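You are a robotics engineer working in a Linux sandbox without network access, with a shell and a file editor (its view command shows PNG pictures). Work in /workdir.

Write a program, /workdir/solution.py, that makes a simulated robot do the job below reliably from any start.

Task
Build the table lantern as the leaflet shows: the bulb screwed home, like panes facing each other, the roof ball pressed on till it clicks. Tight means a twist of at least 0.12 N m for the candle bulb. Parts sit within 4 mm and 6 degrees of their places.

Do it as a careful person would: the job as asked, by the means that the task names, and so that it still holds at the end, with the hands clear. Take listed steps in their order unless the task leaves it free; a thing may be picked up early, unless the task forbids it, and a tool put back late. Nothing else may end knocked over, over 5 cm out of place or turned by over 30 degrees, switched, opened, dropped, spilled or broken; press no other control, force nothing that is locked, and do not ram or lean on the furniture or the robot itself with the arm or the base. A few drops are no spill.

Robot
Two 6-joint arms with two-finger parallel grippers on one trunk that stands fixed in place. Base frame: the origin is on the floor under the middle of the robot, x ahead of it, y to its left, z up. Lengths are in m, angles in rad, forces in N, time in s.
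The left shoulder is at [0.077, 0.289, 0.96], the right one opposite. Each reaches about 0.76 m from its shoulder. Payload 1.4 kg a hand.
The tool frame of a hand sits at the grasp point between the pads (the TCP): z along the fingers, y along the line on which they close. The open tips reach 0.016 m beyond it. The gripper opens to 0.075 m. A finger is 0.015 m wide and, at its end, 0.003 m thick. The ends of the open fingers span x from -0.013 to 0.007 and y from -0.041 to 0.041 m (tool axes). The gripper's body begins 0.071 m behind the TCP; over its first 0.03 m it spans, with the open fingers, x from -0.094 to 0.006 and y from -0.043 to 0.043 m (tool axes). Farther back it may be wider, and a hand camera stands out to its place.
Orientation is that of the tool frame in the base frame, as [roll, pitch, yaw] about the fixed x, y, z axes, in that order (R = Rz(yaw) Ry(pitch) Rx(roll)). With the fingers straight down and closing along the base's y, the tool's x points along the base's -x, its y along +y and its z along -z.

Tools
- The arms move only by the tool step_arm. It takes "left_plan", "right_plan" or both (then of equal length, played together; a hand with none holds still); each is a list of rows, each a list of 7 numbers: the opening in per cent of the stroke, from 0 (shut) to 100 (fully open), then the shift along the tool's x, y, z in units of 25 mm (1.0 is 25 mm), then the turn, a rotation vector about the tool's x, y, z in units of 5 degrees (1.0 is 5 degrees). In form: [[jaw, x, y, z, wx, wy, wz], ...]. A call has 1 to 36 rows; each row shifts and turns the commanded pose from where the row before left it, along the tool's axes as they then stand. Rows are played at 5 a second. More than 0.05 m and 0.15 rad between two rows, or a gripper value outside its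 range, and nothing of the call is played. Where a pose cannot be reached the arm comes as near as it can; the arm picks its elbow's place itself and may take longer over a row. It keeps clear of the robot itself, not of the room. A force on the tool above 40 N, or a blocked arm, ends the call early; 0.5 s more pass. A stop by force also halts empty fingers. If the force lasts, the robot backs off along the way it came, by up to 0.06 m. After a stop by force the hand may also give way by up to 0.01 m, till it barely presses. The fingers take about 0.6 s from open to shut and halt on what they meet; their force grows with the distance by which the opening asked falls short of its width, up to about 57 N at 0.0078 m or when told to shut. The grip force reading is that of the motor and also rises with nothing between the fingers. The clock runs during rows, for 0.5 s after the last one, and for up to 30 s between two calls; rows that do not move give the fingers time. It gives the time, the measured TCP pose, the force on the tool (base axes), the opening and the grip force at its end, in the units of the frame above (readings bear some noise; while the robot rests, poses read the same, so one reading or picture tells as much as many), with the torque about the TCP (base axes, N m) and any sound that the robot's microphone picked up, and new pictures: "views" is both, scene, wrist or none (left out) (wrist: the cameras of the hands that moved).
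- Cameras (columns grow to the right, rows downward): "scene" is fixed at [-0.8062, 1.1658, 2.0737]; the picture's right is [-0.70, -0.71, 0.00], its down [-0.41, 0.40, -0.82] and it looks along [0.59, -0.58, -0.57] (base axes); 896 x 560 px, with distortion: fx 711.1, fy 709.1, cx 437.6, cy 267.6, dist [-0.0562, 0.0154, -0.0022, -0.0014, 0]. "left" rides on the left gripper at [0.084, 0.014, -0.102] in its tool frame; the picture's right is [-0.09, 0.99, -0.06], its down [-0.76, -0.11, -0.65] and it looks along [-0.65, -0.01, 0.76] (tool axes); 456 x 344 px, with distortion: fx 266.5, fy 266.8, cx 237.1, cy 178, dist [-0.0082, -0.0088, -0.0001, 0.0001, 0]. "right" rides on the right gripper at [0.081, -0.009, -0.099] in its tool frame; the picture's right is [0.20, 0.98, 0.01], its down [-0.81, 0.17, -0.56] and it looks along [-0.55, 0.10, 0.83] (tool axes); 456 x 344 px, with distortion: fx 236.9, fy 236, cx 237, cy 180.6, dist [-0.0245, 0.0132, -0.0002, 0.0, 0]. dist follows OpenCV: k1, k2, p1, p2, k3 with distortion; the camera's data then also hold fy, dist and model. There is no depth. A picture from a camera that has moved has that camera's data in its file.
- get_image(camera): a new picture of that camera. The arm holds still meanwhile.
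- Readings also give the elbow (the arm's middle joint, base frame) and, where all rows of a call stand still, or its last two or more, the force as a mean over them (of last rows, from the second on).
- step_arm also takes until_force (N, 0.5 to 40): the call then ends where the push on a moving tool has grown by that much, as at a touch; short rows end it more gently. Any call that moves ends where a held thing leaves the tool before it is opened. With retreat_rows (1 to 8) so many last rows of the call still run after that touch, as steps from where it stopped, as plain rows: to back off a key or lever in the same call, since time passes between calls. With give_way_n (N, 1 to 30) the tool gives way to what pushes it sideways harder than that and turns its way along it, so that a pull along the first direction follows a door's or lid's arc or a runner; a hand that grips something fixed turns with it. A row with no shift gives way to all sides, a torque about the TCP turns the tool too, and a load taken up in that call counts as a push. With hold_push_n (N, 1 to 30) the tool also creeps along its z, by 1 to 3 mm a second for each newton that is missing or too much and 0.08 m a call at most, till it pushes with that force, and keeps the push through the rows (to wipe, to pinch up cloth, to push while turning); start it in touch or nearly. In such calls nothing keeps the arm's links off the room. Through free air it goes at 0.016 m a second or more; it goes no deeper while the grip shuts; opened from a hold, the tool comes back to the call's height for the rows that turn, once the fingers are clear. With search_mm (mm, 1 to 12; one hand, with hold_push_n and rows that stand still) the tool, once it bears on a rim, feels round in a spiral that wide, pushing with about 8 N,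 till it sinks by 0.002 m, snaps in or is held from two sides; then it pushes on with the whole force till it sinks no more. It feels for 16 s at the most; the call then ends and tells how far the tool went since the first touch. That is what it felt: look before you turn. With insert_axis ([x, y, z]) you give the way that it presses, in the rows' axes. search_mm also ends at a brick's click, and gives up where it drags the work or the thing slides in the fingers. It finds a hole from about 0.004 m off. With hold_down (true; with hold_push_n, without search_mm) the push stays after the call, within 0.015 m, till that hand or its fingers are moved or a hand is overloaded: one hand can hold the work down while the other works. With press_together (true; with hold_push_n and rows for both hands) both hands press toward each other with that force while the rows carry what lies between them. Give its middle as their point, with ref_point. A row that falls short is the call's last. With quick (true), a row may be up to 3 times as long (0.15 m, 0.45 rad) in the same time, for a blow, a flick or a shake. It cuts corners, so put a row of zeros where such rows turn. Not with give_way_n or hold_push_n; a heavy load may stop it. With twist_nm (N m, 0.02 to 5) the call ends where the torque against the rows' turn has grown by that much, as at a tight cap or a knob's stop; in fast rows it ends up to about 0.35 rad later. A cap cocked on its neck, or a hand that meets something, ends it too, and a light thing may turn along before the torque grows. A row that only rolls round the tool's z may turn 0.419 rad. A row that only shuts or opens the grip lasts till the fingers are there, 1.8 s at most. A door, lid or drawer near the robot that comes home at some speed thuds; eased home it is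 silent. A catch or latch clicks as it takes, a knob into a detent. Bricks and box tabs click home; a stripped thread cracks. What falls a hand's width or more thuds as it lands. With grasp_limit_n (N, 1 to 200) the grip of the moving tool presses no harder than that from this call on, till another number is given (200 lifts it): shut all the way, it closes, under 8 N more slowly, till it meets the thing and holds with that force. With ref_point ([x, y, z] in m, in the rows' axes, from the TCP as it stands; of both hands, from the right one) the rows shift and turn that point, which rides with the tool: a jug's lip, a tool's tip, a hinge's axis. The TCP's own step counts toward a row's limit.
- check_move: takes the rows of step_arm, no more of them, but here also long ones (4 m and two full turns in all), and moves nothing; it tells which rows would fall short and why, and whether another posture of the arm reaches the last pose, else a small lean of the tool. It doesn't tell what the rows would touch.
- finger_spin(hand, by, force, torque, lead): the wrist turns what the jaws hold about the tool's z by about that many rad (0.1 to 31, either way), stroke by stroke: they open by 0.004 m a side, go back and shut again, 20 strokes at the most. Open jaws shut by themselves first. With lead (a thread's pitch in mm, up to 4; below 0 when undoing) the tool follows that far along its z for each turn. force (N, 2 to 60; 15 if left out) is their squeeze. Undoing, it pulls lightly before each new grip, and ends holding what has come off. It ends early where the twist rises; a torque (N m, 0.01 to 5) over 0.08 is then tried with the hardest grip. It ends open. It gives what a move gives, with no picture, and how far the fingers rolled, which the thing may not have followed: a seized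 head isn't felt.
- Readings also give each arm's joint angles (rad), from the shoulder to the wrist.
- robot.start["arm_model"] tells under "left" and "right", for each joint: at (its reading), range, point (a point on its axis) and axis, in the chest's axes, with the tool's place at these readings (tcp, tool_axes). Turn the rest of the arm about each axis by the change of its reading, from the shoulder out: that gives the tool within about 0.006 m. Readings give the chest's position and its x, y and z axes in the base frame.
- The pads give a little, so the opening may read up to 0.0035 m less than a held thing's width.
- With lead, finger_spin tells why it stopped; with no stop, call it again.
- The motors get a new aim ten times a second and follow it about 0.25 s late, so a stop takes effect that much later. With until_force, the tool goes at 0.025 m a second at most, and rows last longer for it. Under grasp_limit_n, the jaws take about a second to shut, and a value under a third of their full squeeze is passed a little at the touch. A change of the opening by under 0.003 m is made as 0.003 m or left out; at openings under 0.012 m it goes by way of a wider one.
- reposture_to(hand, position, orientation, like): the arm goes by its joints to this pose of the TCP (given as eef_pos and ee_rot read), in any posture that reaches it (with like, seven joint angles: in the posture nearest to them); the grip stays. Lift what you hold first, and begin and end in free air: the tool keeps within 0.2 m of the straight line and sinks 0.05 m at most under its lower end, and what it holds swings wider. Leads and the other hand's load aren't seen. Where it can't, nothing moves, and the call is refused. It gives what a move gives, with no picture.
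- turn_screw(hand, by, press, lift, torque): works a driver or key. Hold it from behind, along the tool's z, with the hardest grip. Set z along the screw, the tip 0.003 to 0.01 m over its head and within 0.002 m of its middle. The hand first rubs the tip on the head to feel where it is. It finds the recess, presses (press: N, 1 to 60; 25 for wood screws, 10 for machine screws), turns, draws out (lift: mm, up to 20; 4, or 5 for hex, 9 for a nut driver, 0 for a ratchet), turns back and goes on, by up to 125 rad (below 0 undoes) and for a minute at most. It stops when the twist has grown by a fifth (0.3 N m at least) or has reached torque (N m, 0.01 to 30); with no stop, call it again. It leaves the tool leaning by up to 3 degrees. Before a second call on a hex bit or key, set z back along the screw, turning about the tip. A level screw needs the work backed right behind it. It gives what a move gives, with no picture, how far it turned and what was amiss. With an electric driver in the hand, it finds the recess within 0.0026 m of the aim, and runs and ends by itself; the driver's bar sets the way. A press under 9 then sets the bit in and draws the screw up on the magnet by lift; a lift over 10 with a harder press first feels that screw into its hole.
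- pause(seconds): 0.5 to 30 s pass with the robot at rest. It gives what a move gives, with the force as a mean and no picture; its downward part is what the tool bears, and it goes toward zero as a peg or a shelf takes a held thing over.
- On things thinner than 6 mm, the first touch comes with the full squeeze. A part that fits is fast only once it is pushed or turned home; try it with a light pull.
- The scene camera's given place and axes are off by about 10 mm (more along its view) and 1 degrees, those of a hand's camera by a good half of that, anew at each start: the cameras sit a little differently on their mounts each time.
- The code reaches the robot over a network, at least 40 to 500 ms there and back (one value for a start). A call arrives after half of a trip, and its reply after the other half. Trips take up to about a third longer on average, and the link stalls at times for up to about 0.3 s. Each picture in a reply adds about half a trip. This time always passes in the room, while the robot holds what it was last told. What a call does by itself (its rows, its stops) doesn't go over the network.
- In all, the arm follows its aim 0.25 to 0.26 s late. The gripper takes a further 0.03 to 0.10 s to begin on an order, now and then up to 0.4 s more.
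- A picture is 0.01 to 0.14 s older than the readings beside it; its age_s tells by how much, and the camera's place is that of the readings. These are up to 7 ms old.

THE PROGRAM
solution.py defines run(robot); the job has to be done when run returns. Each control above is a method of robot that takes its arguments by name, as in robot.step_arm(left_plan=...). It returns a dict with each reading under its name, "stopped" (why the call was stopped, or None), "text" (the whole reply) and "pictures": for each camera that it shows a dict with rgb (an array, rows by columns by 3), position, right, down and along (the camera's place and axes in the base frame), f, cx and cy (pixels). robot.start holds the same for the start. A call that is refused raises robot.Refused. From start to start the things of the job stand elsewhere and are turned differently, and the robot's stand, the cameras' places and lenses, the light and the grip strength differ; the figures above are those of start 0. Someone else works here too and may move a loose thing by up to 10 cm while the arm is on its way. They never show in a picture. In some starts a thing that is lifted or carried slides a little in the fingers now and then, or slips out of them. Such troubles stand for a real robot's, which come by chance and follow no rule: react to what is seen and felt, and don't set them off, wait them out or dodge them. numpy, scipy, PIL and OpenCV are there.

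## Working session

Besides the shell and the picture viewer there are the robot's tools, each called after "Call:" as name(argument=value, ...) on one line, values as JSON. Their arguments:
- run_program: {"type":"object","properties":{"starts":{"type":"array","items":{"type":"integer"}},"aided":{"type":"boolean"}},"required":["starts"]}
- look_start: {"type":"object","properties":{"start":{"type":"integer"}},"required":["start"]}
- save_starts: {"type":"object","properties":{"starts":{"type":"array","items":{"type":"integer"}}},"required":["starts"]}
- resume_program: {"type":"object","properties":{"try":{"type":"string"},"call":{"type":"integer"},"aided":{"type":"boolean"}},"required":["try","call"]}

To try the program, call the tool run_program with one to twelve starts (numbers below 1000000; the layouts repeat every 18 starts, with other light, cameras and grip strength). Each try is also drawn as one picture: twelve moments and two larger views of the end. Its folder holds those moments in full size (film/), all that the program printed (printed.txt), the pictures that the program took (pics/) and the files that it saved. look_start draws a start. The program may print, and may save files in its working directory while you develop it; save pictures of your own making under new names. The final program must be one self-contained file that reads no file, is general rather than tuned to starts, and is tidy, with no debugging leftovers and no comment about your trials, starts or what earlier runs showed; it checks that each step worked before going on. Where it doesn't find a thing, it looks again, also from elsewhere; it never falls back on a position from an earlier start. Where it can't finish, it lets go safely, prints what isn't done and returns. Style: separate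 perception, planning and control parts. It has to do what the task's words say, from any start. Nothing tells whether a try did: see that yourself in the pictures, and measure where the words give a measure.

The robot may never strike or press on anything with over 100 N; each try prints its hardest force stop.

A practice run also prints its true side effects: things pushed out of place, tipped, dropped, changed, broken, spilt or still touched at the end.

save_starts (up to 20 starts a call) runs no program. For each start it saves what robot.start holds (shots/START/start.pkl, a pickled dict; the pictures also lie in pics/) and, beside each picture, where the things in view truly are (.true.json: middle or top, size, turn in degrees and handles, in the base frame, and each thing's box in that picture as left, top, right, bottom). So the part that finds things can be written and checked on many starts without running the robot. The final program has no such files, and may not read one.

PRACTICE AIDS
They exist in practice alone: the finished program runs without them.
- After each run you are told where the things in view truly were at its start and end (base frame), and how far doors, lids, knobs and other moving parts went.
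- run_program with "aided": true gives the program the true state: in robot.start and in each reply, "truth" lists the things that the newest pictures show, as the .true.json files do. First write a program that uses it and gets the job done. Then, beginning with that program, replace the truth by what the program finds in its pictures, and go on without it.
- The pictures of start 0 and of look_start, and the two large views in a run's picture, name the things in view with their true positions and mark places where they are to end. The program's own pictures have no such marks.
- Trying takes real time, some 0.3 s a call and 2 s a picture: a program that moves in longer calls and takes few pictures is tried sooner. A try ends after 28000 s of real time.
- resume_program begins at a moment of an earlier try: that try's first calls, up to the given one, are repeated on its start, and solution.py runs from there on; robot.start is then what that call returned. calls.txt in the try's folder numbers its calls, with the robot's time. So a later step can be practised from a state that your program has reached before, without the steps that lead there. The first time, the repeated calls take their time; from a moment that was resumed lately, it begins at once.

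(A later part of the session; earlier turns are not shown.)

```bash
cd /workdir && cat src/00_geometry.py src/10_shapes.py
```

```text
"""Builds the table lantern with two arms, guided by the hand cameras.

The file has five parts: geometry, part shapes, perception, planning and control; the job itself
comes last. Perception fits edge models of the parts to the pictures and keeps one joint estimate
of the parts' poses, the kit's size and the errors of the arms' own readings.
"""
import functools
import itertools
from collections import namedtuple

import cv2
import numpy as np
from numpy.linalg import norm
from scipy.optimize import linear_sum_assignment
from scipy.spatial import ConvexHull, cKDTree
from scipy.spatial.transform import Rotation

MM = 1e-3
DEG = np.pi / 180
QUARTER = np.pi / 2
SIDES = ("left", "right")
UP = np.array([0.0, 0.0, 1.0])


class Setback(Exception):
    """A step did not work out; the message says what was seen."""


def other_side(side):
    return SIDES[side == "left"]


# ==================================================================================================
# Geometry. Poses are 4 x 4 matrices; most functions also take stacks of them.
# ==================================================================================================

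def shift(x=0.0, y=0.0, z=0.0):
    x, y, z = np.broadcast_arrays(x, y, z)
    pose = np.tile(np.eye(4), x.shape + (1, 1))
    pose[..., :3, 3] = np.stack([x, y, z], -1)
    return pose


def turn(axis, angle):
    """Rotation about the axis named "x", "y" or "z"."""
    i, j = {"x": (1, 2), "y": (2, 0), "z": (0, 1)}[axis]
    pose = np.tile(np.eye(4), np.shape(angle) + (1, 1))
    pose[..., i, i] = pose[..., j, j] = np.cos(angle)
    pose[..., j, i] = np.sin(angle)
    pose[..., i, j] = -np.sin(angle)
    return pose


def make_pose(rotation, position):
    pose = shift(*position)
    pose[:3, :3] = Rotation.from_matrix(rotation).as_matrix()
    return pose


def invert(pose):
    return np.linalg.inv(pose)


def apply(pose, points):
    """Points (n x 3) carried by a pose, or by each pose of a stack."""
    return np.asarray(points) @ np.swapaxes(pose[..., :3, :3], -1, -2) + pose[..., None, :3, 3]


def to_local(pose, point):
    return (point - pose[:3, 3]) @ pose[:3, :3]


def from_vector(vector):
    pose = shift(*vector[:3])
    pose[:3, :3] = cv2.Rodrigues(np.array(vector[3:], float))[0]
    return pose


def to_vector(pose):
    return np.r_[pose[:3, 3], Rotation.from_matrix(pose[:3, :3]).as_rotvec()]


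def adjoint(pose):
    """Maps a small motion in a pose's own axes to the same motion about the base's origin."""
    rotation, (x, y, z) = pose[:3, :3], pose[:3, 3]
    matrix = np.zeros((6, 6))
    matrix[:3, :3] = matrix[3:, 3:] = rotation
    matrix[:3, 3:] = np.array([[0, -z, y], [z, 0, -x], [-y, x, 0]]) @ rotation
    return matrix


def unit(vectors):
    return vectors / (norm(vectors, axis=-1, keepdims=True) + 1e-12)


def yaw_of(pose):
    return np.arctan2(pose[..., 1, 0], pose[..., 0, 0])


def lean_of(pose):
    return np.arccos(np.clip(pose[..., 2, 2], -1, 1))


def wrap(angle, period=2 * np.pi):
    return (angle + period / 2) % period - period / 2


def grid(*axes):
    """All combinations of the given values, as one flat array for each argument."""
    return [values.ravel() for values in np.meshgrid(*axes, indexing="ij")]


def attitude(heading, tilt):
    """Tool orientation: the fingers lean by tilt from straight down toward the heading."""
    return turn("z", heading) @ turn("y", np.pi - np.asarray(tilt))


def straight(start, goal, step, turn_step):
    """Evenly spaced poses from just after start up to goal."""
    motion = to_vector(invert(start) @ goal)
    count = int(max(norm(motion[:3]) / step, norm(motion[3:]) / turn_step)) + 1
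    return np.array([start @ from_vector(motion * (i + 1) / count) for i in range(count)])


class Kinematics:
    """One arm as its readings describe it: a yaw joint, three pitch joints, a yaw and a roll."""

    SQUARE = np.array([0, 0, QUARTER, 0, QUARTER, 0])

    def __init__(self, model, chest):
        moving = [i for i, axis in enumerate(model["axis"]) if any(axis)]
        self.low, self.high = np.array(model["range"])[moving].T
        pose, points, axes = shift(*chest), [], []
        for i, angle in zip(moving, self.SQUARE):
            point, axis = np.array(model["point"][i]), unit(np.array(model["axis"][i]))
            points.append(apply(pose, [point])[0])
            axes.append(pose[:3, :3] @ axis)
            swing = from_vector(np.r_[0, 0, 0, axis * (angle - model["at"][i])])
            pose = pose @ shift(*point) @ swing @ shift(*-point)
        wrist = np.array([points[4][0], points[0][1], points[3][2]])
        self.signs = np.round(np.sum(axes, 1))
        self.base = np.r_[points[0][:2], points[1][2]]
        self.links = np.diff([np.zeros(3), self.base, *points[1:4], wrist, wrist], axis=0)
        self.links[1:, 1] = 0
        self.tool = shift(*(apply(pose, [model["tcp"]])[0] - wrist)) @ turn("y", QUARTER)

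    def frames(self, joints):
        """The frames of the six joints and of the tool."""
        angles = (joints - self.SQUARE) * self.signs
        frames = [np.eye(4)]
        for i, axis in enumerate("zyyyzx"):
            frames.append(frames[-1] @ shift(*self.links[i]) @ turn(axis, angles[..., i]))
        return frames[1:] + [frames[-1] @ self.tool]

    def forward(self, joints):
        return self.frames(joints)[-1]

    def screws(self, joints):
        """Column by column, the motion about the base's origin that each joint causes."""
        frames = np.array(self.frames(joints)[:6])
        axes = frames[range(6), :3, [2, 1, 1, 1, 2, 0]] * self.signs[:, None]
        return np.c_[np.cross(frames[:, :3, 3], axes), axes].T

    def jacobian(self, joints, point):
        return adjoint(shift(*-point)) @ self.screws(joints)

    def inverse(self, pose):
        """Joint angles with the elbow up; NaN where the pose is too far away."""
        wrist = pose @ invert(self.tool)
        x, y, z = np.moveaxis(wrist[..., :3, 3] - self.base, -1, 0)
        yaw = np.arctan2(y, x)
        hand = turn("z", -yaw) @ wrist
        pitch = np.arctan2(-hand[..., 2, 0], hand[..., 0, 0])
        swing = np.arcsin(np.clip(hand[..., 1, 0], -1, 1))
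        roll = np.arctan2(-hand[..., 1, 2], hand[..., 1, 1])
        out = np.hypot(x, y) - self.links[1, 0] - self.links[4, 0] * np.cos(pitch)
        up = z + self.links[4, 0] * np.sin(pitch)
        upper, fore = norm(self.links[2]), norm(self.links[3])
        cosine = (out ** 2 + up ** 2 - upper ** 2 - fore ** 2) / (2 * upper * fore)
        bend = np.arccos(np.where(abs(cosine) < 1, cosine, np.nan))
        shoulder = np.arctan2(out, up) - np.arctan2(fore * np.sin(bend), upper + fore * cosine)
        elbow = bend - np.arctan2(self.links[3, 0], self.links[3, 2])
        angles = np.stack([yaw, shoulder, elbow, pitch - shoulder - elbow, swing, roll], -1)
        return angles * self.signs + self.SQUARE

    def room(self, joints):
        """The angle left to the nearest joint limit or to a stretched elbow; below 0 if none."""
        stretched = np.arctan2(self.links[3, 2], self.links[3, 0]) + 0.15
        low = np.maximum(self.low, [-np.inf, -np.inf, stretched, -np.inf, 0.3, -np.inf])
        high = np.minimum(self.high, [np.inf, np.inf, 2.75, np.inf, np.pi - 0.3, np.inf])
        return np.nan_to_num(np.minimum(joints - low, high - joints).min(-1), nan=-1.0)


# ==================================================================================================
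# Shapes. The kit's measures are in mm at its nominal size; its true size is found by perception.
# ==================================================================================================

CORNERS = np.array([[1, 1], [-1, 1], [-1, -1], [1, -1]])
PLINTH_HALF, PLINTH_TOP, HOLDER_TOP, POST_SPAN = 74, 32, 60, 52
POST_HALF, POST_BODY, POST_LENGTH, POST_SEAT = 10, 135, 146, 14
PANE_HALF, PANE_HEIGHT = 46.25, 116.5
FRAME_HALF, FRAME_INNER, FRAME_HEIGHT = 68, 40.3, 13
ROOF_HALF, ROOF_EAVE, VENT_HALF, VENT_FOOT, VENT_TOP, PIN_TOP = 61.3, 7, 15, 37.5, 53, 62
BULB_RADIUS, BULB_WAIST, BULB_SEAT, BULB_TIGHT = 17, 50, 48, 43
BALL_RADIUS, BALL_MIDDLE, COLLAR_RADIUS = 9.9, 18, 8.8
GROOVE_HALF, GROOVE_FLOOR, RACK_TOP = 2.35, 5, 24
ROUND_KINDS = ("bulb", "ball")

QUARTER_TURNS = turn("z", np.arange(4) * QUARTER)
ALL_ROUND = turn("z", np.arange(24) * 15 * DEG)
BULB_SLOT = shift(-135, 0, 8)
POST_SLOTS = shift([-72, -24, 24, 72], 0, 6)
PANE_SLOTS = shift([-63, -21, 21, 63], 0, 5) @ turn("z", -QUARTER)
LYING_BALL = shift(z=9.7) @ turn("y", 86.5 * DEG) @ shift(z=-14.5)
SLOT_DEPTH = 19

# For each kind of part: what it is set on, its possible poses there, and how deep it goes in.
ASSEMBLY = {
    "bulb": ("plinth", ALL_ROUND @ shift(z=BULB_SEAT), HOLDER_TOP - BULB_SEAT),
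    "post": ("plinth", QUARTER_TURNS @ shift(POST_SPAN, POST_SPAN, POST_SEAT), PLINTH_TOP - POST_SEAT),
    "pane": ("plinth", np.concatenate([QUARTER_TURNS @ shift(0, POST_SPAN, PLINTH_TOP) @ flip
                                       for flip in QUARTER_TURNS[::2]]), 117),
    "frame": ("plinth", QUARTER_TURNS @ shift(z=POST_SEAT + POST_BODY), POST_LENGTH - POST_BODY),
    "roof": ("plinth", QUARTER_TURNS @ shift(z=155), ROOF_EAVE),
    "ball": ("roof", ALL_ROUND @ shift(z=VENT_TOP), PIN_TOP - VENT_TOP),
}


def thinned(rows, spacing):
    """Keeps the first of the rows that begin with nearly the same point."""
    keys = np.round(rows[:, :3] / spacing) @ (1, 1e3, 1e6)
    return rows[np.sort(np.unique(keys, return_index=True)[1])]


class Shape:
    """The edges that a picture shows of a rigid thing, and convex solids that fill it."""

    def __init__(self):
        self.edges = np.zeros((0, 13))      # point, step along the edge, two face normals, weight
        self.rings = np.zeros((0, 4))       # radius, height, outward and upward part of the normal
        self.solids = []                    # face planes
        self.corners = []                   # the solids' vertices

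    def edge(self, start, end, normal, other_normal, weight=1.0):
        span = np.subtract(end, start)
        count = max(2, int(norm(span) / 4))
        points = start + np.outer((np.arange(count) + 0.75) / (count + 0.5), span)
        rest = np.tile(np.r_[span / count, normal, other_normal, weight], (count, 1))
        if weight:
            self.edges = np.r_[self.edges, np.c_[points, rest]]
        return self

    def solid(self, vertices):
        planes = ConvexHull(vertices).equations
        self.solids.append(planes[np.unique(planes.round(3), axis=0, return_index=True)[1]])
        self.corners.append(np.array(vertices, float))
        return self

    def block(self, xs, ys, zs):
        return self.solid(list(itertools.product(xs, ys, zs)))

    def prism(self, half, bottom, top, top_half=None, middle=(0, 0), weights=(0.4, 1), fill=True):
        """A box or a cut pyramid; weights are those of its lower and upper edges."""
        low = np.c_[CORNERS * half + middle, [bottom] * 4]
        high = np.c_[CORNERS * (top_half or half) + middle, [top] * 4]
        normals = unit(np.cross(np.roll(low, -1, 0) - low, high - low))
        for i in range(-1, 3):
            self.edge(low[i], low[i + 1], normals[i], -UP, weights[0])
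            self.edge(high[i], high[i + 1], normals[i], UP, weights[1])
            self.edge(low[i], high[i], normals[i], normals[i - 1], top - bottom > 8)
        return self.solid(np.r_[low, high]) if fill else self

    def square(self, half, height, middle=(0, 0), weight=1.0):
        points = np.c_[CORNERS * half + middle, [height] * 4]
        for i in range(4):
            self.edge(points[i - 1], points[i], UP, UP, weight)
        return self

    def circle(self, radius, height, middle=(0, 0), facing=1):
        angles, step = np.linspace(0, 2 * np.pi, int(radius) + 6, endpoint=False, retstep=True)
        for angle in angles:
            out, along = turn("z", angle)[:3, :2].T
            point = np.r_[middle, height] + radius * out
            self.edges = np.r_[self.edges, [[*point, *along * radius * step, *UP * facing, *out, 1]]]
        return self

    def lathe(self, profile):
        """A convex body turned about z, from its (radius, height) outline."""
        profile = np.array(profile, float)
        for start, span in zip(profile, np.diff(profile, axis=0)):
            count = int(norm(span) / 3) + 1
            for i in range(count):
                ring = [*start + span * (i + 0.5) / count, *unit(span[::-1]) * (1, -1)]
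                self.rings = np.r_[self.rings, [ring]]
        outline = profile[np.unique(np.linspace(0, len(profile) - 1, 6).astype(int))]
        spokes = turn("z", np.arange(10) * np.pi / 5)
        return self.solid(apply(spokes, np.insert(outline, 1, 0, 1)).reshape(-1, 3))

    def dome(self, radius, middle, top, bottom, taper=0.0):
        """The part of an upright egg above a height."""
        angles = np.linspace(np.arcsin((bottom - middle) / (top - middle)), 1.55, int(6 * radius))
        return self.lathe(np.c_[radius * np.cos(angles) * (1 - taper * np.sin(angles)),
                                middle + (top - middle) * np.sin(angles)])

    @functools.lru_cache(maxsize=None)
    def surface(self, spacing):
        """Points all over the solids."""
        points = list(self.corners)
        for corners in self.corners:
            for triangle in corners[ConvexHull(corners).simplices]:
                count = int(2 * np.ptp(triangle, axis=0).max() / spacing) + 2
                a, b = grid(*[np.linspace(0, 1, count)] * 2)
                points.append((np.c_[a, b, 1 - a - b] @ triangle)[a + b <= 1])
        return thinned(np.concatenate(points), spacing)

    def outline(self, eye):
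        """Points, steps and weights of the edges that face an eye at this point."""
        view = unit(eye - self.edges[:, :3])
        facing = np.maximum((view * self.edges[:, 6:9]).sum(1), (view * self.edges[:, 9:12]).sum(1))
        rows = [self.edges[facing > 0.05][:, [0, 1, 2, 3, 4, 5, 12]]]
        radius, height, out, up = self.rings.T
        cosine = (out * radius + up * (height - eye[2])) / (out * norm(eye[:2]) + 1e-9)
        for sign in (1, -1) if len(self.rings) else ():
            angle = np.arctan2(eye[1], eye[0]) + sign * np.arccos(np.clip(cosine, -1, 1))
            spoke = np.c_[np.cos(angle), np.sin(angle)]
            points = np.c_[spoke * radius[:, None], height]
            steps = 2.5 * unit(np.cross(np.c_[spoke * out[:, None], up], points - eye))
            contour = np.c_[points, steps, np.ones(len(points))][abs(cosine) < 1]
            rows.append(thinned(contour, 3))
        rows = np.concatenate(rows)
        return rows[:, :3], rows[:, 3:6], rows[:, 6]

    def hides(self, points, eye, grown):
        """Which points lie behind the solids, grown by a margin, as seen from the eye."""
        hidden = np.zeros(len(points), bool)
        rays = unit(points - eye)
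        for planes, corners in zip(self.solids, self.corners):
            middle = corners.mean(0)
            reach = norm(corners - middle, axis=1).max() + 2 * abs(grown)
            near = np.flatnonzero((rays @ (middle - eye)) ** 2 > norm(middle - eye) ** 2 - reach ** 2)
            at_point = points[near] @ planes[:, :3].T + planes[:, 3] - grown
            at_eye = planes[:, :3] @ eye + planes[:, 3] - grown
            crossing = at_point / (at_point - at_eye + 1e-12)
            enters = np.where(at_point > 0, np.where(at_eye > 0, 2, crossing), 0).max(1)
            leaves = np.where((at_point <= 0) & (at_eye > 0), crossing, 1).min(1)
            hidden[near] |= enters < leaves
        return hidden


def plinth_shape():
    shape = Shape().prism(PLINTH_HALF - 0.3, 0, PLINTH_TOP - 0.35)
    for corner in CORNERS * POST_SPAN:
        shape.square(10.9, PLINTH_TOP - 0.2, corner, 1.5)
    shape.lathe([(15, PLINTH_TOP), (15, HOLDER_TOP)])
    return shape.circle(15, HOLDER_TOP - 0.4).circle(7.3, HOLDER_TOP - 0.4)


def post_shape(grooved):
    """The grooves run down the faces toward -x and -y."""
    half, top = POST_HALF - 0.15, POST_BODY - 0.2
    shape = Shape().prism(half, 0.2, top, weights=(1.5, 1.5))
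    for (out, along), sign in itertools.product((-np.eye(3)[:2], -np.eye(3)[1::-1]), (1, -1)):
        lip = out * half + along * sign * GROOVE_HALF
        root = out * GROOVE_FLOOR + along * sign * GROOVE_HALF
        shape.edge(lip, lip + top * UP, out, out, 0.7 * grooved)
        shape.edge(lip + top * UP, root + top * UP, UP, UP, grooved)
    return shape.lathe([(4, POST_BODY), (4, 141), (2, POST_LENGTH)]).circle(2, POST_LENGTH)


def frame_shape():
    shape = Shape().prism(FRAME_HALF - 0.25, 0.2, FRAME_HEIGHT - 0.2, fill=False)
    shape.square(FRAME_INNER, FRAME_HEIGHT - 0.2).square(FRAME_INNER, 0.2, weight=0.4)
    for sign in (1, -1):
        bar, length = (sign * FRAME_INNER, sign * FRAME_HALF), (-FRAME_HALF, FRAME_HALF)
        shape.block(bar, length, (0, FRAME_HEIGHT)).block(length, bar, (0, FRAME_HEIGHT))
    for corner in CORNERS * POST_SPAN:
        shape.circle(5.05, FRAME_HEIGHT, corner)
    return shape


def roof_shape():
    shape = Shape().prism(ROOF_HALF, ROOF_EAVE - 0.5, ROOF_EAVE + 1.5, weights=(0.7, 0.7))
    shape.prism(ROOF_HALF, ROOF_EAVE + 1.5, VENT_FOOT, VENT_HALF - 0.2, weights=(0, 0.3))
    shape.prism(VENT_HALF - 0.1, VENT_FOOT, VENT_TOP, weights=(0, 1))
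    shape.block((-39, 39), (-39, 39), (0, ROOF_EAVE))
    return shape.lathe([(2.7, VENT_TOP), (2.7, PIN_TOP - 1.5), (1, PIN_TOP)])


def finger_shape(sign):
    """One finger in the tool's axes, with its pad at y = 0."""
    sections = np.array([(16, -7, 1.7), (-11, -28, 6.2), (-42, -60, 18.7), (-54, -88, 23.5),
                         (-72, -94, 24)])
    shape = Shape()
    for pair in zip(sections, sections[1:]):
        shape.solid([(x, y, z) for z, back, thick in pair
                     for x in (5, back) for y in (0, sign * thick)])
    rim = [(5, 0, 16)] + [(5, sign * thick, z) for z, _, thick in sections[:4]]
    for start, end in zip(rim, rim[1:]):
        shape.edge(start, end, (1, 0, 0), (1, 0, 0))
    return shape


SHAPES = {
    "plinth": plinth_shape(),
    "post": post_shape(grooved=True),
    "plain post": post_shape(grooved=False),
    "frame": frame_shape(),
    "roof": roof_shape(),
    "pane": Shape().prism((PANE_HALF, 1.5), 0, PANE_HEIGHT, weights=(1, 1)),
    "bulb": Shape().lathe([(2.5, 0.5), (6.2, 5), (6.2, 19)]).lathe([(8.5, 21), (9, 27)])
                   .dome(16.73, 55.8, 88.5, 27, taper=0.2),
    "ball": Shape().lathe([(COLLAR_RADIUS, 0), (COLLAR_RADIUS, 9)]).circle(COLLAR_RADIUS, 0, facing=-1)
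                   .dome(BALL_RADIUS, BALL_MIDDLE, BALL_MIDDLE + BALL_RADIUS, 10.5),
    "lantern": Shape().prism(PLINTH_HALF, 0, 170).prism(PLINTH_HALF, 170, 220, VENT_HALF),
    "post rack": Shape().prism((128.7, 19.9), 0, RACK_TOP - 0.5, middle=(-29.2, 0)),
    "pane rack": Shape().prism((77.8, 54.8), 0, RACK_TOP - 0.4),
    "hand": Shape().block((-94, 6), (-43, 43), (-97, -66)).block((-76, -12), (-32, 32), (-200, -97)),
    "camera mount": Shape().block((64, 110), (-30, 30), (-135, -88)).block((0, 64), (-15, 15), (-130, -102)),
    "finger+": finger_shape(1),
    "finger-": finger_shape(-1),
    "camera": Shape(),
    "table": Shape(),
}


def period_of(kind):
    """The least turn on the table after which a thing looks the same."""
    return {"plinth": 1, "frame": 1, "roof": 1, "pane": 2, "pane rack": 2}.get(kind, 4) * QUARTER
```

```bash
cd /workdir && cat src/20_perception.py
```

```text
# ==================================================================================================
# Perception
# ==================================================================================================

class Picture:
    """A hand camera's picture with the readings that go with it."""

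    def __init__(self, side, data, readings):
        self.side, self.readings, self.rgb = side, readings, np.asarray(data["rgb"])
        self.focal = np.array([data["f"], data.get("fy", data["f"])])
        self.centre = np.array([data["cx"], data["cy"]])
        self.distortion = np.array(data.get("dist", np.zeros(5)))
        self.size = np.array(self.rgb.shape[1::-1])
        self.light = cv2.GaussianBlur(((self.rgb + np.float32(6)) / 100) ** 2.2, (0, 0), 0.5)
        self.grain = edge_grain(self.light)

    def project(self, points):
        """Pixels of points in the camera's axes."""
        flat = np.clip(points[..., :2] / np.maximum(points[..., 2:], MM), -1.7, 1.7)
        k1, k2, p1, p2 = self.distortion[:4]
        r2 = (flat ** 2).sum(-1, keepdims=True)
        skew = 2 * flat.prod(-1, keepdims=True) * (p1, p2) + (r2 + 2 * flat ** 2) * (p2, p1)
        return (flat * (1 + k1 * r2 + k2 * r2 ** 2) + skew) * self.focal + self.centre

    def shows(self, points):
        pixels = self.project(points)
        return ((pixels > 4) & (pixels < self.size - 5)).all(-1) & (points[..., 2] > 0.02)

    def colours(self, points):
        return sample(self.rgb, self.project(points)[None])[0].astype(float)

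    def edges_across(self, pixels, normals, reach):
        """Offsets and strengths (0 to 1) of the clearest edges along each normal."""
        offsets = np.arange(-reach - 1.5, reach + 1.6, 0.5)
        line = pixels[:, None] + offsets[:, None] * normals[:, None]
        along = (normals[:, ::-1] * (1, -1))[:, None]
        profile = np.mean([sample(self.light, line + k * along) for k in (-2, -1, 0, 1, 2)], 0)
        slope = norm(profile[:, 3:] - profile[:, :-3], axis=2)
        contrast = (65 * slope / norm(profile[:, 3:] + profile[:, :-3], axis=2) ** 0.67)[:, 1:-1]
        before, here, after = slope[:, :-2], slope[:, 1:-1], slope[:, 2:]
        found = offsets[2:-3] + 0.25 + 0.25 * (before - after) / (before - 2 * here + after - 1e-9)
        peak = (here >= before) & (here > after) & (contrast > 2)
        strength = peak * contrast ** 2 / (contrast ** 2 + 30)
        best = np.argsort(-strength, 1)[:, :4]
        return np.take_along_axis(found * peak, best, 1), np.take_along_axis(strength, best, 1)


def sample(image, pixels):
    return cv2.remap(image, pixels.astype(np.float32), None, cv2.INTER_LINEAR,
                     borderMode=cv2.BORDER_REPLICATE)


def edge_grain(light):
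    """For each pixel the doubled direction of its gradient, of length near 1 on a clear edge."""
    image = np.cbrt(light) * 140
    dx, dy = cv2.Sobel(image, -1, 1, 0) / 8, cv2.Sobel(image, -1, 0, 1) / 8
    power = (dx * dx + dy * dy).sum(2) + 50
    grain = np.dstack([(dx * dx - dy * dy).sum(2) / power, 2 * (dx * dy).sum(2) / power])
    return cv2.GaussianBlur(grain, (0, 0), 1.3)


def doubled(normals):
    x, y = np.moveaxis(normals, -1, 0)
    return np.stack([x * x - y * y, 2 * x * y], -1)


class Body:
    """A rigid thing whose pose is kept relative to a parent: in kit mm on a part, else in m."""

    def __init__(self, kind, parent, local, slots):
        self.kind, self.parent, self.local, self.slots = kind, parent, local, slots
        self.shape = SHAPES[kind]
        self.in_kit = kind not in ("table", "hand", "camera", "finger+", "finger-")
        self.colour, self.lost = None, False
        self.depth = SLOT_DEPTH if parent and "rack" in parent.kind else 0      # how deep it sits
        self.grooves = np.array([0, 0, 0.3, 0.3])       # a post's evidence for a groove on each face
        self.seated = self.fast = False
        self.origin = self.grasp = None                 # where from and how it was last taken

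    def chain(self):
        return [self] + (self.parent.chain() if self.parent else [])


class ArmModel:
    """An arm's readings and what is known of their errors: offset, sag and backlash per joint."""

    SPREAD = np.array([[0.6, 0.8, 0.8, 3.5, 1.5, 1.8],
                       [0.0, 0.6, 0.6, 2.5, 2.0, 2.0],
                       [0.13, 0.05, 0.05, 0.1, 0.13, 0.16]]) * DEG

    def __init__(self, world, side, start):
        self.kinematics = Kinematics(start["arm_model"][side], np.round(start["chest position"], 3))
        self.errors = np.array([np.zeros(6), [0, 1.2, 0.3, 5.5, 2, 2], np.zeros(6)]) * DEG
        self.slots = world.new_slots(self.SPREAD.ravel())
        self.hand = world.add("hand", None, np.eye(4), spread(0.2, 0.2, 0.03, 0.03))
        self.fingers = [world.add(kind, self.hand, np.eye(4), spread(0.1, 0.1, 0.05, 0.05))
                        for kind in ("finger+", "finger-")]
        data = start["pictures"][side]
        camera = make_pose(np.c_[data["right"], data["down"], data["along"]], data["position"])
        tool = make_pose(Rotation.from_euler("xyz", start[side + "_ee_rot"]).as_matrix(),
                         start[side + "_eef_pos"])
        self.camera = world.add("camera", self.hand, invert(tool) @ camera, spread(5, 7, 0.4, 0.4))
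        self.side, self.joints, self.levers, self.width = side, np.zeros(6), np.zeros(6), 0.0

    def read(self, reply):
        """Joint angles, refined by the finer reading of the tool's position, and the opening."""
        joints = np.delete(reply[self.side + "_joint angles"], 2)
        position = self.kinematics.forward(joints)[:3, 3]
        jacobian = self.kinematics.jacobian(joints, position)[:3]
        miss = reply[self.side + "_eef_pos"] - position
        joints += np.linalg.solve(jacobian.T @ jacobian + 0.1 * np.eye(6), jacobian.T @ miss)
        return joints, reply[self.side + "_gripper_width"]

    def levers_at(self, joints):
        middle = apply(self.kinematics.forward(joints), [(-0.04, 0, -0.11)])[0]
        return -self.kinematics.jacobian(joints, middle)[2]

    def true_joints(self):
        return self.joints + self.errors[0] + self.errors[1] * self.levers + self.errors[2]

    def reading_for(self, true_joints):
        levers = self.levers_at(true_joints - self.errors[0])
        return true_joints - self.errors[0] - self.errors[1] * levers - self.errors[2]

    def room(self, true_joints):
        return self.kinematics.room(true_joints - self.errors[0])


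def spread(across, up, lean, yaw):
    """Standard deviations of a pose, from mm and degrees."""
    return np.array([across * MM, across * MM, up * MM, lean * DEG, lean * DEG, yaw * DEG])


Marks = namedtuple("Marks", "body points steps weights")
Match = namedtuple("Match", "share amount")


class World:
    """The joint estimate of all poses, as an iterated Kalman filter over picture edges."""

    def __init__(self, start):
        self.scale = MM
        self.covariance = np.array([[0.05 ** 2]])
        self.bodies, self.cache = [], {}
        self.arms = {side: ArmModel(self, side, start) for side in SIDES}
        self.table = self.add("table", None, shift(z=0.74), spread(0, 12, 0.1, 0))
        self.ground = np.zeros((0, 2))      # points of the table on which the kit was found
        self.readings = {}
        self.take_readings({side: arm.read(start) for side, arm in self.arms.items()})
        self.prior = self.covariance.copy()

    # ---- Book-keeping

    def new_slots(self, deviations):
        count = len(self.covariance)
        self.covariance = np.pad(self.covariance, (0, len(deviations)))
        slots = np.arange(count, len(self.covariance))
        self.covariance[slots, slots] = np.square(deviations)
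        self.cache = {}
        return slots

    def add(self, kind, parent, local, deviations):
        self.bodies.append(Body(kind, parent, local, self.new_slots(deviations)))
        return self.bodies[-1]

    def remove(self, body):
        self.bodies = [other for other in self.bodies if body not in other.chain()]

    def placed(self):
        return [body for body in self.bodies if not any(link.lost for link in body.chain())]

    def note_ground(self, body):
        """Where a thing stands, there is table."""
        corners = apply(self.pose(body), np.concatenate(body.shape.corners) * self.scale)
        points = np.r_[self.ground, corners[:, :2]]
        self.ground = points[ConvexHull(points).vertices]

    def family(self, body):
        return [other for other in self.bodies if body in other.chain()]

    def all(self, kind, parent=None):
        return [body for body in self.bodies if body.kind == kind and parent in (None, body.parent)]

    def one(self, kind):
        return next(iter(self.all(kind)), None)

    def reset_spreads(self, deviations_of):
        """Keeps the estimate but forgets how well it is known."""
        self.covariance = np.pad(self.prior, (0, len(self.covariance) - len(self.prior)))
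        for body in self.bodies:
            if body.in_kit:
                self.loosen(body, deviations_of(body))

    def loosen(self, body, deviations):
        """Allows for an unseen motion of a body: in its parent's axes, and about the TCP if it is held."""
        axes = invert(body.local)
        if not self.holder(body):
            axes[:3, 3] = UP * BALL_MIDDLE * self.scale * (body.kind == "ball")
        lever = adjoint(axes) * deviations
        self.covariance[np.ix_(body.slots, body.slots)] += lever @ lever.T

    def put(self, body, parent, local, deviations):
        body.parent, body.local, body.lost, self.cache = parent, local, False, {}
        self.covariance[body.slots, :] = self.covariance[:, body.slots] = 0
        self.loosen(body, deviations)

    def hand_over(self, body, parent):
        """Lets a body ride on another parent from now on, keeping what is known of its pose."""
        pose, before = self.frame(body)
        body.parent, body.local = parent, invert(self.pose(parent)) @ pose
        body.local[:3, 3] /= self.scale if parent.in_kit else 1
        self.cache = {}
        change = np.eye(len(self.covariance))
        change[body.slots] += adjoint(invert(pose)) @ (before - self.frame(body)[1])
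        self.covariance = change @ self.covariance @ change.T

    def take_readings(self, readings):
        for side, (joints, width) in readings.items():
            arm = self.arms[side]
            moved = np.minimum(abs(joints - arm.joints) / 0.004, 1) ** 2
            kept = np.ones(len(self.covariance))
            kept[arm.slots[12:]] = np.sqrt(1 - moved)
            self.covariance *= np.outer(kept, kept)
            self.covariance[arm.slots[12:], arm.slots[12:]] += moved * arm.SPREAD[2] ** 2
            arm.errors[2] *= abs(joints - arm.joints).max() < 0.3
            if abs(joints - arm.joints).max() > 0.1:
                self.put(arm.hand, None, np.eye(4), spread(0.3, 0.3, 0.03, 0.03))
            for finger, sign in zip(arm.fingers, (1, -1)):
                self.put(finger, arm.hand, shift(y=sign * width / 2), spread(0.3, 0.3, 0.1, 0.1))
            arm.joints, arm.width, arm.levers = joints, width, arm.levers_at(joints)
        self.readings = readings

    def snapshot(self):
        return (self.scale, self.covariance.copy(), [(b, b.parent, b.local, b.lost) for b in self.bodies],
                [arm.errors.copy() for arm in self.arms.values()])

    def restore(self, snapshot):
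        self.scale, covariance, places, errors = snapshot
        self.covariance, self.cache = covariance.copy(), {}
        self.bodies = [place[0] for place in places]
        for body, *place in places:
            body.parent, body.local, body.lost = place
        for arm, error in zip(self.arms.values(), errors):
            arm.errors = error.copy()

    # ---- Poses and their derivatives

    def unit_of(self, body):
        return self.scale if body.in_kit else MM

    def table_height(self, x, y):
        return self.table.local[2, 3] + self.table.local[2, 0] * x + self.table.local[2, 1] * y

    def metric(self, local):
        """A pose in kit mm as a pose in m."""
        pose = local.copy()
        pose[..., :3, 3] *= self.scale
        return pose

    def pose(self, body):
        return self.frame(body)[0]

    def pose_on(self, parent, local):
        return self.pose(parent) @ (self.metric(local) if parent.in_kit else local)

    def holder(self, body):
        """The side whose hand holds a body, if any."""
        return next((side for side, arm in self.arms.items() if body.parent is arm.hand), None)

    def held_by(self, side):
        return next((body for body in self.bodies if body.in_kit and self.holder(body) == side), None)

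    def frame(self, body):
        """A body's pose, and its motion about the base's origin for a change of each unknown."""
        if body not in self.cache:
            pose, motion, local = np.eye(4), np.zeros((6, len(self.covariance))), body.local
            if body.parent:
                pose, motion = self.frame(body.parent)
                motion = motion.copy()
                if body.parent.in_kit:
                    local = self.metric(local)
                    motion[:3, 0] += pose[:3, :3] @ local[:3, 3]
            for arm in self.arms.values():
                if body is arm.hand:
                    pose = arm.kinematics.forward(arm.true_joints())
                    screws = arm.kinematics.screws(arm.true_joints())
                    motion[:, arm.slots] = np.c_[screws, screws * arm.levers, screws]
            motion[:, body.slots] = adjoint(pose @ local)
            self.cache[body] = pose @ local, motion
        return self.cache[body]

    def correct(self, change):
        self.scale *= np.exp(change[0])
        for body in self.bodies:
            body.local = self.moved(body, change[body.slots])
        for arm in self.arms.values():
            arm.errors = arm.errors + change[arm.slots].reshape(3, 6)
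        self.cache = {}

    def moved(self, body, vector):
        on_part = body.parent and body.parent.in_kit
        return body.local @ from_vector(np.r_[vector[:3] / (self.scale if on_part else 1), vector[3:]])

    def view_of(self, picture):
        return self.pose(self.arms[picture.side].camera)

    def unhidden(self, eye, points, ignore=()):
        """Which of these points have nothing known in front of them."""
        seen = np.ones(len(points), bool)
        for body in self.placed():
            if body.shape.solids and body not in ignore and seen.any():
                pose, size = self.pose(body), self.unit_of(body)
                seen[seen] = ~body.shape.hides(to_local(pose, points[seen]) / size,
                                               to_local(pose, eye) / size, -0.7 if body.in_kit else 2)
        return seen

    def visible(self, picture, points, ignore=()):
        view = self.view_of(picture)
        seen = picture.shows(apply(invert(view), points))
        seen[seen] = self.unhidden(view[:3, 3], points[seen], ignore)
        return seen

    def marks(self, picture, bodies):
        """The visible edge points of each body, in its own axes."""
        arm, view = self.arms[picture.side], self.view_of(picture)
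        marks = []
        for own in (True, False):
            group = [body for body in bodies if (body in arm.fingers) == own]
            outlines = [body.shape.outline(to_local(self.pose(body), view[:3, 3]) / self.unit_of(body))
                        for body in group]
            points = [apply(self.pose(body), outline[0] * self.unit_of(body))
                      for body, outline in zip(group, outlines)]
            seen = self.visible(picture, np.concatenate(points + [np.zeros((0, 3))]),
                                self.family(arm.hand)[:3] if own else ())
            for body, outline in zip(group, outlines):
                keep, seen = seen[:len(outline[0])], seen[len(outline[0]):]
                if keep.any():
                    marks.append(Marks(body, *(values[keep] for values in outline)))
        return marks

    def predict(self, picture, marks):
        """Pixels, normals and weights of the marks, and each pixel's change with the unknowns."""
        view, view_motion = self.frame(self.arms[picture.side].camera)
        to_view = invert(view)
        results = []
        for body, points, steps, weights in marks:
            pose, motion = self.frame(body)
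            pose, size = to_view @ pose, self.unit_of(body)
            spots = apply(pose, points * size)
            pixels = picture.project(spots)
            along = picture.project(apply(pose, (points + 0.1 * steps) * size)) - pixels
            lens = np.zeros((len(spots), 2, 3))
            lens[:, [0, 1], [0, 1]] = 1
            lens[:, :, 2] = -spots[:, :2] / spots[:, 2:]
            lens *= (picture.focal / spots[:, 2:])[:, :, None]
            per_motion = np.concatenate([lens, np.cross(spots[:, None], lens)], 2)
            slopes = per_motion.reshape(-1, 6) @ (adjoint(to_view) @ (motion - view_motion))
            slopes[:, 0] += body.in_kit * (lens * (spots - pose[:3, 3])[:, None]).sum(2).ravel()
            results.append((pixels, unit(along[:, ::-1] * (-1, 1)),
                            weights * np.minimum(2 * norm(along, axis=1), 1.5),
                            slopes.reshape(len(spots), 2, -1)))
        return [np.concatenate(values) for values in zip(*results)]

    # ---- Fitting

    def align(self, picture, marks):
        """Searches along the three most uncertain ways in which the marks can move together."""
        pixels, normals, weights, slopes = self.predict(picture, marks)
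        every = slice(None, None, len(pixels) // 160 + 1)
        pixels, normals, weights, slopes = pixels[every], normals[every], weights[every], slopes[every]
        across = (slopes * normals[:, :, None]).sum(1)
        variances, ways = np.linalg.eigh(across @ self.covariance @ across.T)
        sizes = np.sqrt(np.maximum(variances[-3:], 1e-9) / len(pixels))
        if len(pixels) < 8 or sizes.max() < 1:
            return np.zeros(len(self.covariance))
        modes = self.covariance @ across.T @ ways[:, -3:] / (sizes * np.sqrt(len(pixels)))
        trials = np.array(grid(*[np.linspace(-3, 3, 2 * int(min(size, 14) * 2) + 1) * (size >= 0.5)
                                 for size in sizes])).T
        trials = trials[norm(trials, axis=1) < 3.3]
        moves = (slopes @ modes).reshape(-1, 3).T.astype(np.float32)
        wanted = (doubled(normals) * weights[:, None]).ravel() / weights.sum()
        scores = []
        for chunk in np.array_split(trials.astype(np.float32), len(trials) // 4000 + 1):
            spots = (chunk @ moves).reshape(len(chunk), -1, 2) + pixels.astype(np.float32)
            scores.append(cv2.remap(picture.grain, spots, None, cv2.INTER_NEAREST)
                          .reshape(len(chunk), -1) @ wanted)
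        return modes @ trials[np.argmax(np.concatenate(scores) - 0.004 * (trials ** 2).sum(1))]

    def fit(self, picture, bodies):
        """Fits bodies to a picture and takes the result into the estimate."""
        marks = self.marks(picture, bodies)
        if not marks:
            return {}
        total = self.align(picture, marks)
        self.correct(total)
        identity = np.eye(len(total))
        for blurs in ((4, 3), (2.5, 2), (1.5, 1), (0.7, 0.6))[0 if total.any() else 2:]:
            if blurs[0] in (4, 1.5) and total.any():
                marks = self.marks(picture, bodies) or marks
            pixels, normals, weights, slopes = self.predict(picture, marks)
            across = (slopes * normals[:, :, None]).sum(1)
            offsets, strengths = picture.edges_across(pixels, normals, 2 * blurs[0] + 1)
            step = np.zeros(len(total))
            for blur in np.repeat(blurs, 2):
                misses = offsets - (across @ step)[:, None]
                belief = strengths / (1 + (misses / blur) ** 2) ** 2
                chosen = np.arange(len(pixels)), belief.argmax(1)
                weighted = across.T * (weights * belief[chosen] / (0.6 + blur) ** 2)
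                information = weighted @ across
                gain = np.linalg.solve(identity + self.covariance @ information, self.covariance)
                step = gain @ (weighted @ offsets[chosen] + information @ total) - total
            self.correct(step)
            total = total + step
        self.covariance = (gain + gain.T) / 2
        hits = weights * ((abs(misses) < 0.9) & (strengths > 0.3)).any(1)
        ends = np.cumsum([len(mark.points) for mark in marks])[:-1]
        return {mark.body: Match(hit.sum() / (weight.sum() + 1e-9), weight.sum())
                for mark, hit, weight in zip(marks, np.split(hits, ends), np.split(weights, ends))}

    def try_fit(self, picture, bodies, least=0.5):
        """Like fit, but leaves the estimate alone unless enough of the edges are really there."""
        before = self.snapshot()
        matches = self.fit(picture, bodies)
        whole = pooled(matches.values())
        if whole.share < least or whole.amount < 6:
            self.restore(before)
        return matches


def pooled(matches):
    amount = sum(match.amount for match in matches)
    return Match(sum(match.share * match.amount for match in matches) / (amount + 1e-9), amount)
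```

```bash
cd /workdir && cat src/25_search.py
```

```text
def level_grain(light, _):
    return edge_grain(light)


def upright_grain(light, outward):
    """How clearly edges run straight away from the camera, as upright ones do when laid flat."""
    return (edge_grain(light) * doubled(unit(outward) * (1, -1))).sum(2, keepdims=True)


def brass_and_grain(light, _):
    """How much a small patch gleams and is yellower than its surroundings, and the edge grain."""
    def opened(image, radius):
        return cv2.morphologyEx(image, cv2.MORPH_OPEN, disc(radius))

    yellow, bright = np.log(light[..., :2].min(2) / light[..., 2]), np.log(light.sum(2))
    gleam = np.minimum(cv2.dilate(bright - opened(bright, 3), disc(3)), 1)
    return np.dstack([gleam * np.clip(opened(yellow, 1) - opened(yellow, 6), 0, 0.4), edge_grain(light)])


def disc(radius):
    return cv2.getStructuringElement(cv2.MORPH_ELLIPSE, (2 * radius + 1,) * 2)


def correlate(image, template):
    padded = np.pad(image, [(len(template) // 2,) * 2] * 2 + [(0, 0)])
    return cv2.matchTemplate(padded, template.astype(np.float32), cv2.TM_CCORR)


class Search:
    """Finds things on the table in a set of pictures, by what they look like from above."""

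    CELL, ORIGIN, SHAPE = 3 * MM, np.array([0.06, -0.69]), (248, 420)

    def __init__(self, world, pictures):
        self.world, self.pictures = world, pictures
        self.spots = np.dstack(np.indices(self.SHAPE)) * self.CELL + self.ORIGIN

    def each(self, pictures=None):
        """The pictures, with the arms set back to where they were for each."""
        now = self.world.readings
        for picture in self.pictures if pictures is None else pictures:
            self.world.take_readings(picture.readings)
            yield picture
        self.world.take_readings(now)

    def plane(self, level):
        return np.dstack([self.spots, self.world.table_height(*self.spots.T).T + level])

    def from_above(self, levels, feature, ignore=()):
        """The mean of a feature over the pictures, each laid flat at levels above the table."""
        total, count = 0, 0.7 * len(levels)
        planes = [self.plane(level) for level in levels]
        for picture in self.each():
            view = self.world.view_of(picture)
            for points in planes:
                coarse = points[2::4, 2::4]
                seen = self.world.visible(picture, coarse.reshape(-1, 3), ignore)
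                seen = seen.reshape(coarse.shape[:2]) & (unit(view[:3, 3] - coarse)[..., 2] > 0.35)
                seen = np.kron(seen, np.ones((4, 4), np.float32))[..., None]
                pixels = picture.project(apply(invert(view), points).astype(np.float32))
                total = total + seen * feature(sample(picture.light, pixels), self.spots - view[:2, 3])
                count = count + seen
        return (total / count).astype(np.float32)

    def cues(self, body, rest):
        """Pairs of a map and of template rows (point, direction) for level and for upright edges."""
        world, family, rows = self.world, self.world.family(body), []
        for part in family:
            pose = rest @ invert(world.pose(body)) @ world.pose(part)
            points, steps, weights = part.shape.outline(to_local(pose, (8, 8, 100)) / world.scale)
            if part is not body and part.kind == "pane":    # its lean in the rack is not known yet
                points = points + np.outer(points[:, 2] * np.sin(np.arange(len(points))), (0, 0.09, 0))
            edges = np.c_[apply(pose, points * world.scale), unit(steps) @ pose[:3, :3].T]
            rows.append(edges[weights > 0.5])
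        rows = np.concatenate(rows)
        upright = rows[abs(rows[:, 5]) > 0.9]
        cues, levels = [], np.round(rows[:, 2] / (8 * MM))
        for level in np.unique(levels):
            layer = rows[(levels == level) & (abs(rows[:, 5]) < 0.4)]
            if len(layer) > min(24, len(rows) / 4) + 0.2 * len(upright):
                cues.append((self.from_above([layer[:, 2].mean()], level_grain, family), layer))
        if len(upright) > 0.4 * len(rows):
            heights = np.quantile(upright[:, 2], (0.3, 0.5, 0.7, 0.9))
            cues.append((self.from_above(heights, upright_grain, family), upright))
        return cues

    def peaks(self, scores, count, least):
        cells = np.argwhere((scores >= cv2.dilate(scores, disc(5))) & (scores > least))
        return sorted(map(tuple, cells), key=lambda cell: -scores[cell])[:count]

    def ball_places(self, ball):
        """Poses of the ball, lying or standing, at the roundest brass spot among the kit."""
        maps = self.from_above([BALL_RADIUS * self.world.scale], brass_and_grain, [ball])
        near, wide = (cv2.GaussianBlur(maps[..., 0], (0, 0), blur) for blur in (2, 7))
        offsets = np.dstack(np.indices((15, 15))) - 7
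        ring = doubled(unit(offsets)[..., ::-1]) * np.exp(-(norm(offsets, axis=2, keepdims=True) - 4) ** 2 / 2)
        roundness = correlate(maps[..., 1:], ring / 60)
        scores = np.maximum(near - 0.8 * wide, 0) * roundness
        scores /= 1 + (norm(self.spots - self.world.ground.mean(0), axis=2) / 0.45) ** 6
        rests = np.r_[turn("z", np.arange(12) * 30 * DEG) @ LYING_BALL, [np.eye(4)]]
        return [pose for cell in self.peaks(scores, 1, 0.02)
                for pose in shift(*self.spots[cell]) @ self.world.metric(rests)]

    def places(self, body, rest=np.eye(4), sizes=(1,), count=4):
        """The likeliest poses of a body that lies as in rest, but for its place and yaw."""
        rest = self.world.metric(rest)
        cues = self.cues(body, rest)
        reach = int(max(norm(rows[:, :2], axis=1).max() for _, rows in cues) * 1.1 / self.CELL) + 2
        best, yaws = np.zeros(self.SHAPE), np.zeros(self.SHAPE)
        for size, yaw in itertools.product(sizes, np.arange(0, period_of(body.kind), 2.5 / reach)):
            score, swing = 1, turn("z", yaw)[:2, :2].T
            for grain, rows in cues:
                template = np.zeros((2 * reach + 1, 2 * reach + 1, grain.shape[2]), np.float32)
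                cells = np.round(rows[:, :2] @ swing * size / self.CELL).astype(int) + reach
                np.add.at(template, tuple(cells.T),
                          doubled(rows[:, 3:5] @ swing * (1, -1)) if grain.shape[2] == 2 else 1)
                score *= np.maximum(correlate(grain, template / len(rows)), 0.02)
            yaws[score > best] = yaw
            best = np.maximum(best, score)
        return [shift(*self.spots[cell]) @ turn("z", yaws[cell]) @ rest
                for cell in self.peaks(best, count, 0.3 * best.max())]

    def fit(self, bodies, most=None, least=0.5):
        """Fits bodies to the pictures, beginning with those that show most of them."""
        world = self.world
        amounts = {picture: sum(len(mark.points) for mark in world.marks(picture, bodies))
                   / norm((world.view_of(picture) - world.pose(bodies[0]))[:3, 3])
                   for picture in self.each()}
        order = sorted(filter(amounts.get, self.pictures), key=amounts.get, reverse=True)[:most]
        return pooled([match for picture in self.each(order)
                       for match in world.try_fit(picture, bodies, least).values()])

    def choose(self, body, poses, deviations, least=0.6, most=4, alone=False):
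        """Puts a body in the one of these poses that the pictures bear out best, if any is."""
        before = best = self.world.snapshot()
        evidence = 0
        for pose in poses:
            self.world.put(body, body.parent, pose, deviations)
            match = self.fit([body] if alone else self.world.family(body), most, 0.7 * least)
            if match.share > least and (match.share - 0.75 * least) * match.amount > evidence:
                best, evidence = self.world.snapshot(), (match.share - 0.75 * least) * match.amount
            self.world.restore(before)
        self.world.restore(best)
        return evidence

    def redness(self, pane):
        """The log of red over green on a pane's face."""
        x, z = grid(np.linspace(-35, 35, 6), np.linspace(30, 108, 6))
        colours = [np.ones((1, 3))]
        for picture in self.each():
            points = apply(self.world.pose(pane), np.c_[x, 0 * x, z] * self.world.scale)
            points = points[self.world.visible(picture, points, [pane])]
            if len(points):
                colours.append(picture.colours(apply(invert(self.world.view_of(picture)), points)))
        red, green, _ = np.concatenate(colours).T + 3
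        return np.median(np.log(red / green))


def note_grooves(world, picture, post):
    """Adds what a picture shows of dark stripes on a post's faces to the evidence for its grooves."""
    z, y = grid(np.linspace(25, 130, 22), [-6, 0, 6])
    view = world.view_of(picture)
    for face, pose in enumerate(world.pose(post) @ QUARTER_TURNS):
        points = apply(pose, np.c_[0 * y + POST_HALF, y, z] * world.scale)
        seen = world.visible(picture, points).reshape(-1, 3).all(1)
        if seen.sum() >= 5:
            eye = to_local(pose, view[:3, 3]) - (0, 0, 0.08)
            pixels_wide = min(0.02 * picture.focal[0] * unit(eye[:2])[0] / norm(eye), 20)
            shades = np.log(picture.colours(apply(invert(view), points)).mean(1) + 5)
            darkness = np.median(shades.reshape(-1, 3)[seen] @ (0.5, -1, 0.5))
            post.grooves[face] += max(pixels_wide - 5, 0) * np.clip(darkness - 0.18, -0.2, 0.2)


def turn_to_grooves(world, post):
    """Turns a post's model so that its grooves are where they were seen; tells whether it had to."""
    turns = int(np.argmax(np.roll(post.grooves, 2) + np.roll(post.grooves, 1)))
    if turns:
        post.grooves = np.roll(post.grooves, -turns)
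        world.put(post, post.parent, post.local @ QUARTER_TURNS[turns], IN_SLOT["post"])
    return bool(turns)


ON_TABLE = spread(4, 0, 0, 2)
IN_SLOT = {"post": spread(0.4, 0.3, 0.3, 1), "bulb": spread(1, 0.5, 4, 0),
           "pane": spread(0.7, 0.3, 3, 0.5) * (1, 1, 1, 0.03, 1, 1)}
RESTS = {"post": [shift(z=POST_HALF) @ turn("y", QUARTER) @ shift(z=-POST_LENGTH / 2)],
         "pane": [shift(z=1.5) @ turn("x", QUARTER) @ shift(z=-PANE_HEIGHT / 2)],
         "bulb": [shift(z=16) @ turn("y", 76 * DEG) @ shift(z=-42)]}


def lay_out_kit(world):
    """Adds all things of the kit to the estimate, without places."""
    things = {kind: world.add(kind, world.table, np.eye(4), ON_TABLE)
              for kind in ("frame", "plinth", "roof", "post rack", "pane rack", "ball")}
    for body in things.values():
        body.lost = True
    for post, pane in zip(POST_SLOTS, PANE_SLOTS):
        world.add("post", things["post rack"], post, IN_SLOT["post"]).shape = SHAPES["plain post"]
        world.add("pane", things["pane rack"], pane, IN_SLOT["pane"])


def find_anchor(search):
    """Finds a first part in a single picture and aligns all other pictures by it."""
    world = search.world
    for picture, kind in itertools.product(search.pictures, ("frame", "plinth")):
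        single, body, before = Search(world, [picture]), world.one(kind), world.snapshot()
        poses = single.places(body, sizes=(0.91, 1, 1.09), count=1)
        if single.choose(body, poses, spread(30, 0, 0, 3), 0.75) > 30 and search.fit([body]).share > 0.7:
            return True
        world.restore(before)
    return False


def find_large_things(search):
    """Finds the parts that lie on the table and the two racks; tells whether all are there."""
    world = search.world
    things = [body for body in world.bodies if body.parent is world.table and body.kind != "ball"]
    if not all(body.lost for body in things) or find_anchor(search):
        for body in things:
            if body.lost:
                search.choose(body, search.places(body), ON_TABLE, 0.58)
    return not any(body.lost for body in things)


def refine_kit(search):
    """Fits what stands in the racks, then everything together with a fresh prior."""
    world = search.world
    world.add("bulb", world.one("post rack"), BULB_SLOT, IN_SLOT["bulb"])
    rack = world.one("pane rack")
    for rack_places in (rack.local @ shift(x=np.array([-4, 0, 4]) * MM), []):
        search.choose(rack, rack_places, spread(2, 0, 0, 1), 0.3, 8, alone=True)
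        for pane, slot in zip(world.all("pane"), PANE_SLOTS):
            search.choose(pane, slot @ turn("x", np.array([-3, 3]) * DEG), IN_SLOT["pane"] / 3, 0.3)
    for post in world.all("post"):
        for picture in search.each():
            note_grooves(world, picture, post)
        post.shape = SHAPES["post"]
        turn_to_grooves(world, post)
    world.reset_spreads(lambda body: IN_SLOT.get(body.kind, spread(8, 0, 0, 1)))
    search.fit([body for body in world.bodies if body.in_kit and body.kind not in ROUND_KINDS])
    search.fit(world.all("bulb"), 4, 0.3)
    for rank, pane in enumerate(sorted(world.all("pane"), key=search.redness)):
        pane.colour = "green" if rank < 2 else "amber"
    for body in world.placed():
        if body.parent is world.table:
            world.note_ground(body)


def locate(search, body):
    """Finds a thing anew, where it was thought to be or anywhere on the table."""
    world = search.world
    if body.parent is not world.table:
        if search.choose(body, [body.local], spread(2, 2, 3, 3), least_share(body)):
            return True
        world.hand_over(body, world.table)
        body.depth, body.seated, body.fast = 0, False, False
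    if body.kind == "ball":
        return bool(search.choose(body, search.ball_places(body), spread(2, 0.2, 0, 12), least_share(body), 6))
    poses = [pose for rest in RESTS.get(body.kind, [np.eye(4)]) for pose in search.places(body, rest)]
    return bool(search.choose(body, poses, ON_TABLE, least_share(body) + 0.1))


def least_share(body):
    """How much of its edges a thing has to show if it is where it is thought to be."""
    return {"pane": 0.35, "ball": 0.3, "bulb": 0.4}.get(body.kind, 0.48)


def track(world, picture, body):
    """Fits a thing and what it bears; if the edges aren't there, it allows for ever more motion."""
    family = [part for part in world.family(body) if part is body or not part.lost]
    motion = sliding(body) if world.holder(body) else ON_TABLE if body.parent is world.table else spread(1, 1, 1, 1)
    before, best, kept = world.snapshot(), Match(-1, 0), None
    for allowance in (0, 1, 3):
        world.loosen(body, motion * allowance)
        match = pooled(world.fit(picture, family).values())
        if match.share > best.share + 0.12:
            best, kept = match, world.snapshot()
        world.restore(before)
        if best.share > least_share(body) + 0.2 or best.amount < 20:
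            break
    if best.share > least_share(body) and best.amount > 6:
        world.restore(kept)
        body.lost = False
    return best


def sliding(body):
    """How a part may shift between the pads."""
    swivel = 3 if body.kind in ROUND_KINDS else 0.5
    return np.array([1.5 * MM, 0.3 * MM, 1.5 * MM, swivel * DEG, (1 + swivel) * DEG, swivel * DEG])


def missing(body, match):
    return match.amount > (8 if body.kind == "ball" else 30) and match.share < least_share(body)


def observe(world, picture, focus=()):
    """Takes a picture into the estimate and marks as lost what it shows to be gone."""
    things = [body for body in world.placed() if body.parent is world.table and body not in focus]
    scenery = [body for body in world.placed() if body.kind not in ROUND_KINDS
               and set(body.chain()) & set(things) and not set(body.chain()) & set(focus)]
    matches = world.try_fit(picture, scenery)
    for thing in things:
        match = pooled([matches[body] for body in world.family(thing) if body in matches])
        if match.amount > 50 and missing(thing, match):
            thing.lost = track(world, picture, thing).share < 0.75 * least_share(thing)
    for body in focus:
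        matches[body] = track(world, picture, body)
        if body.kind == "post" and matches[body].share > least_share(body):
            note_grooves(world, picture, body)
    return matches
```

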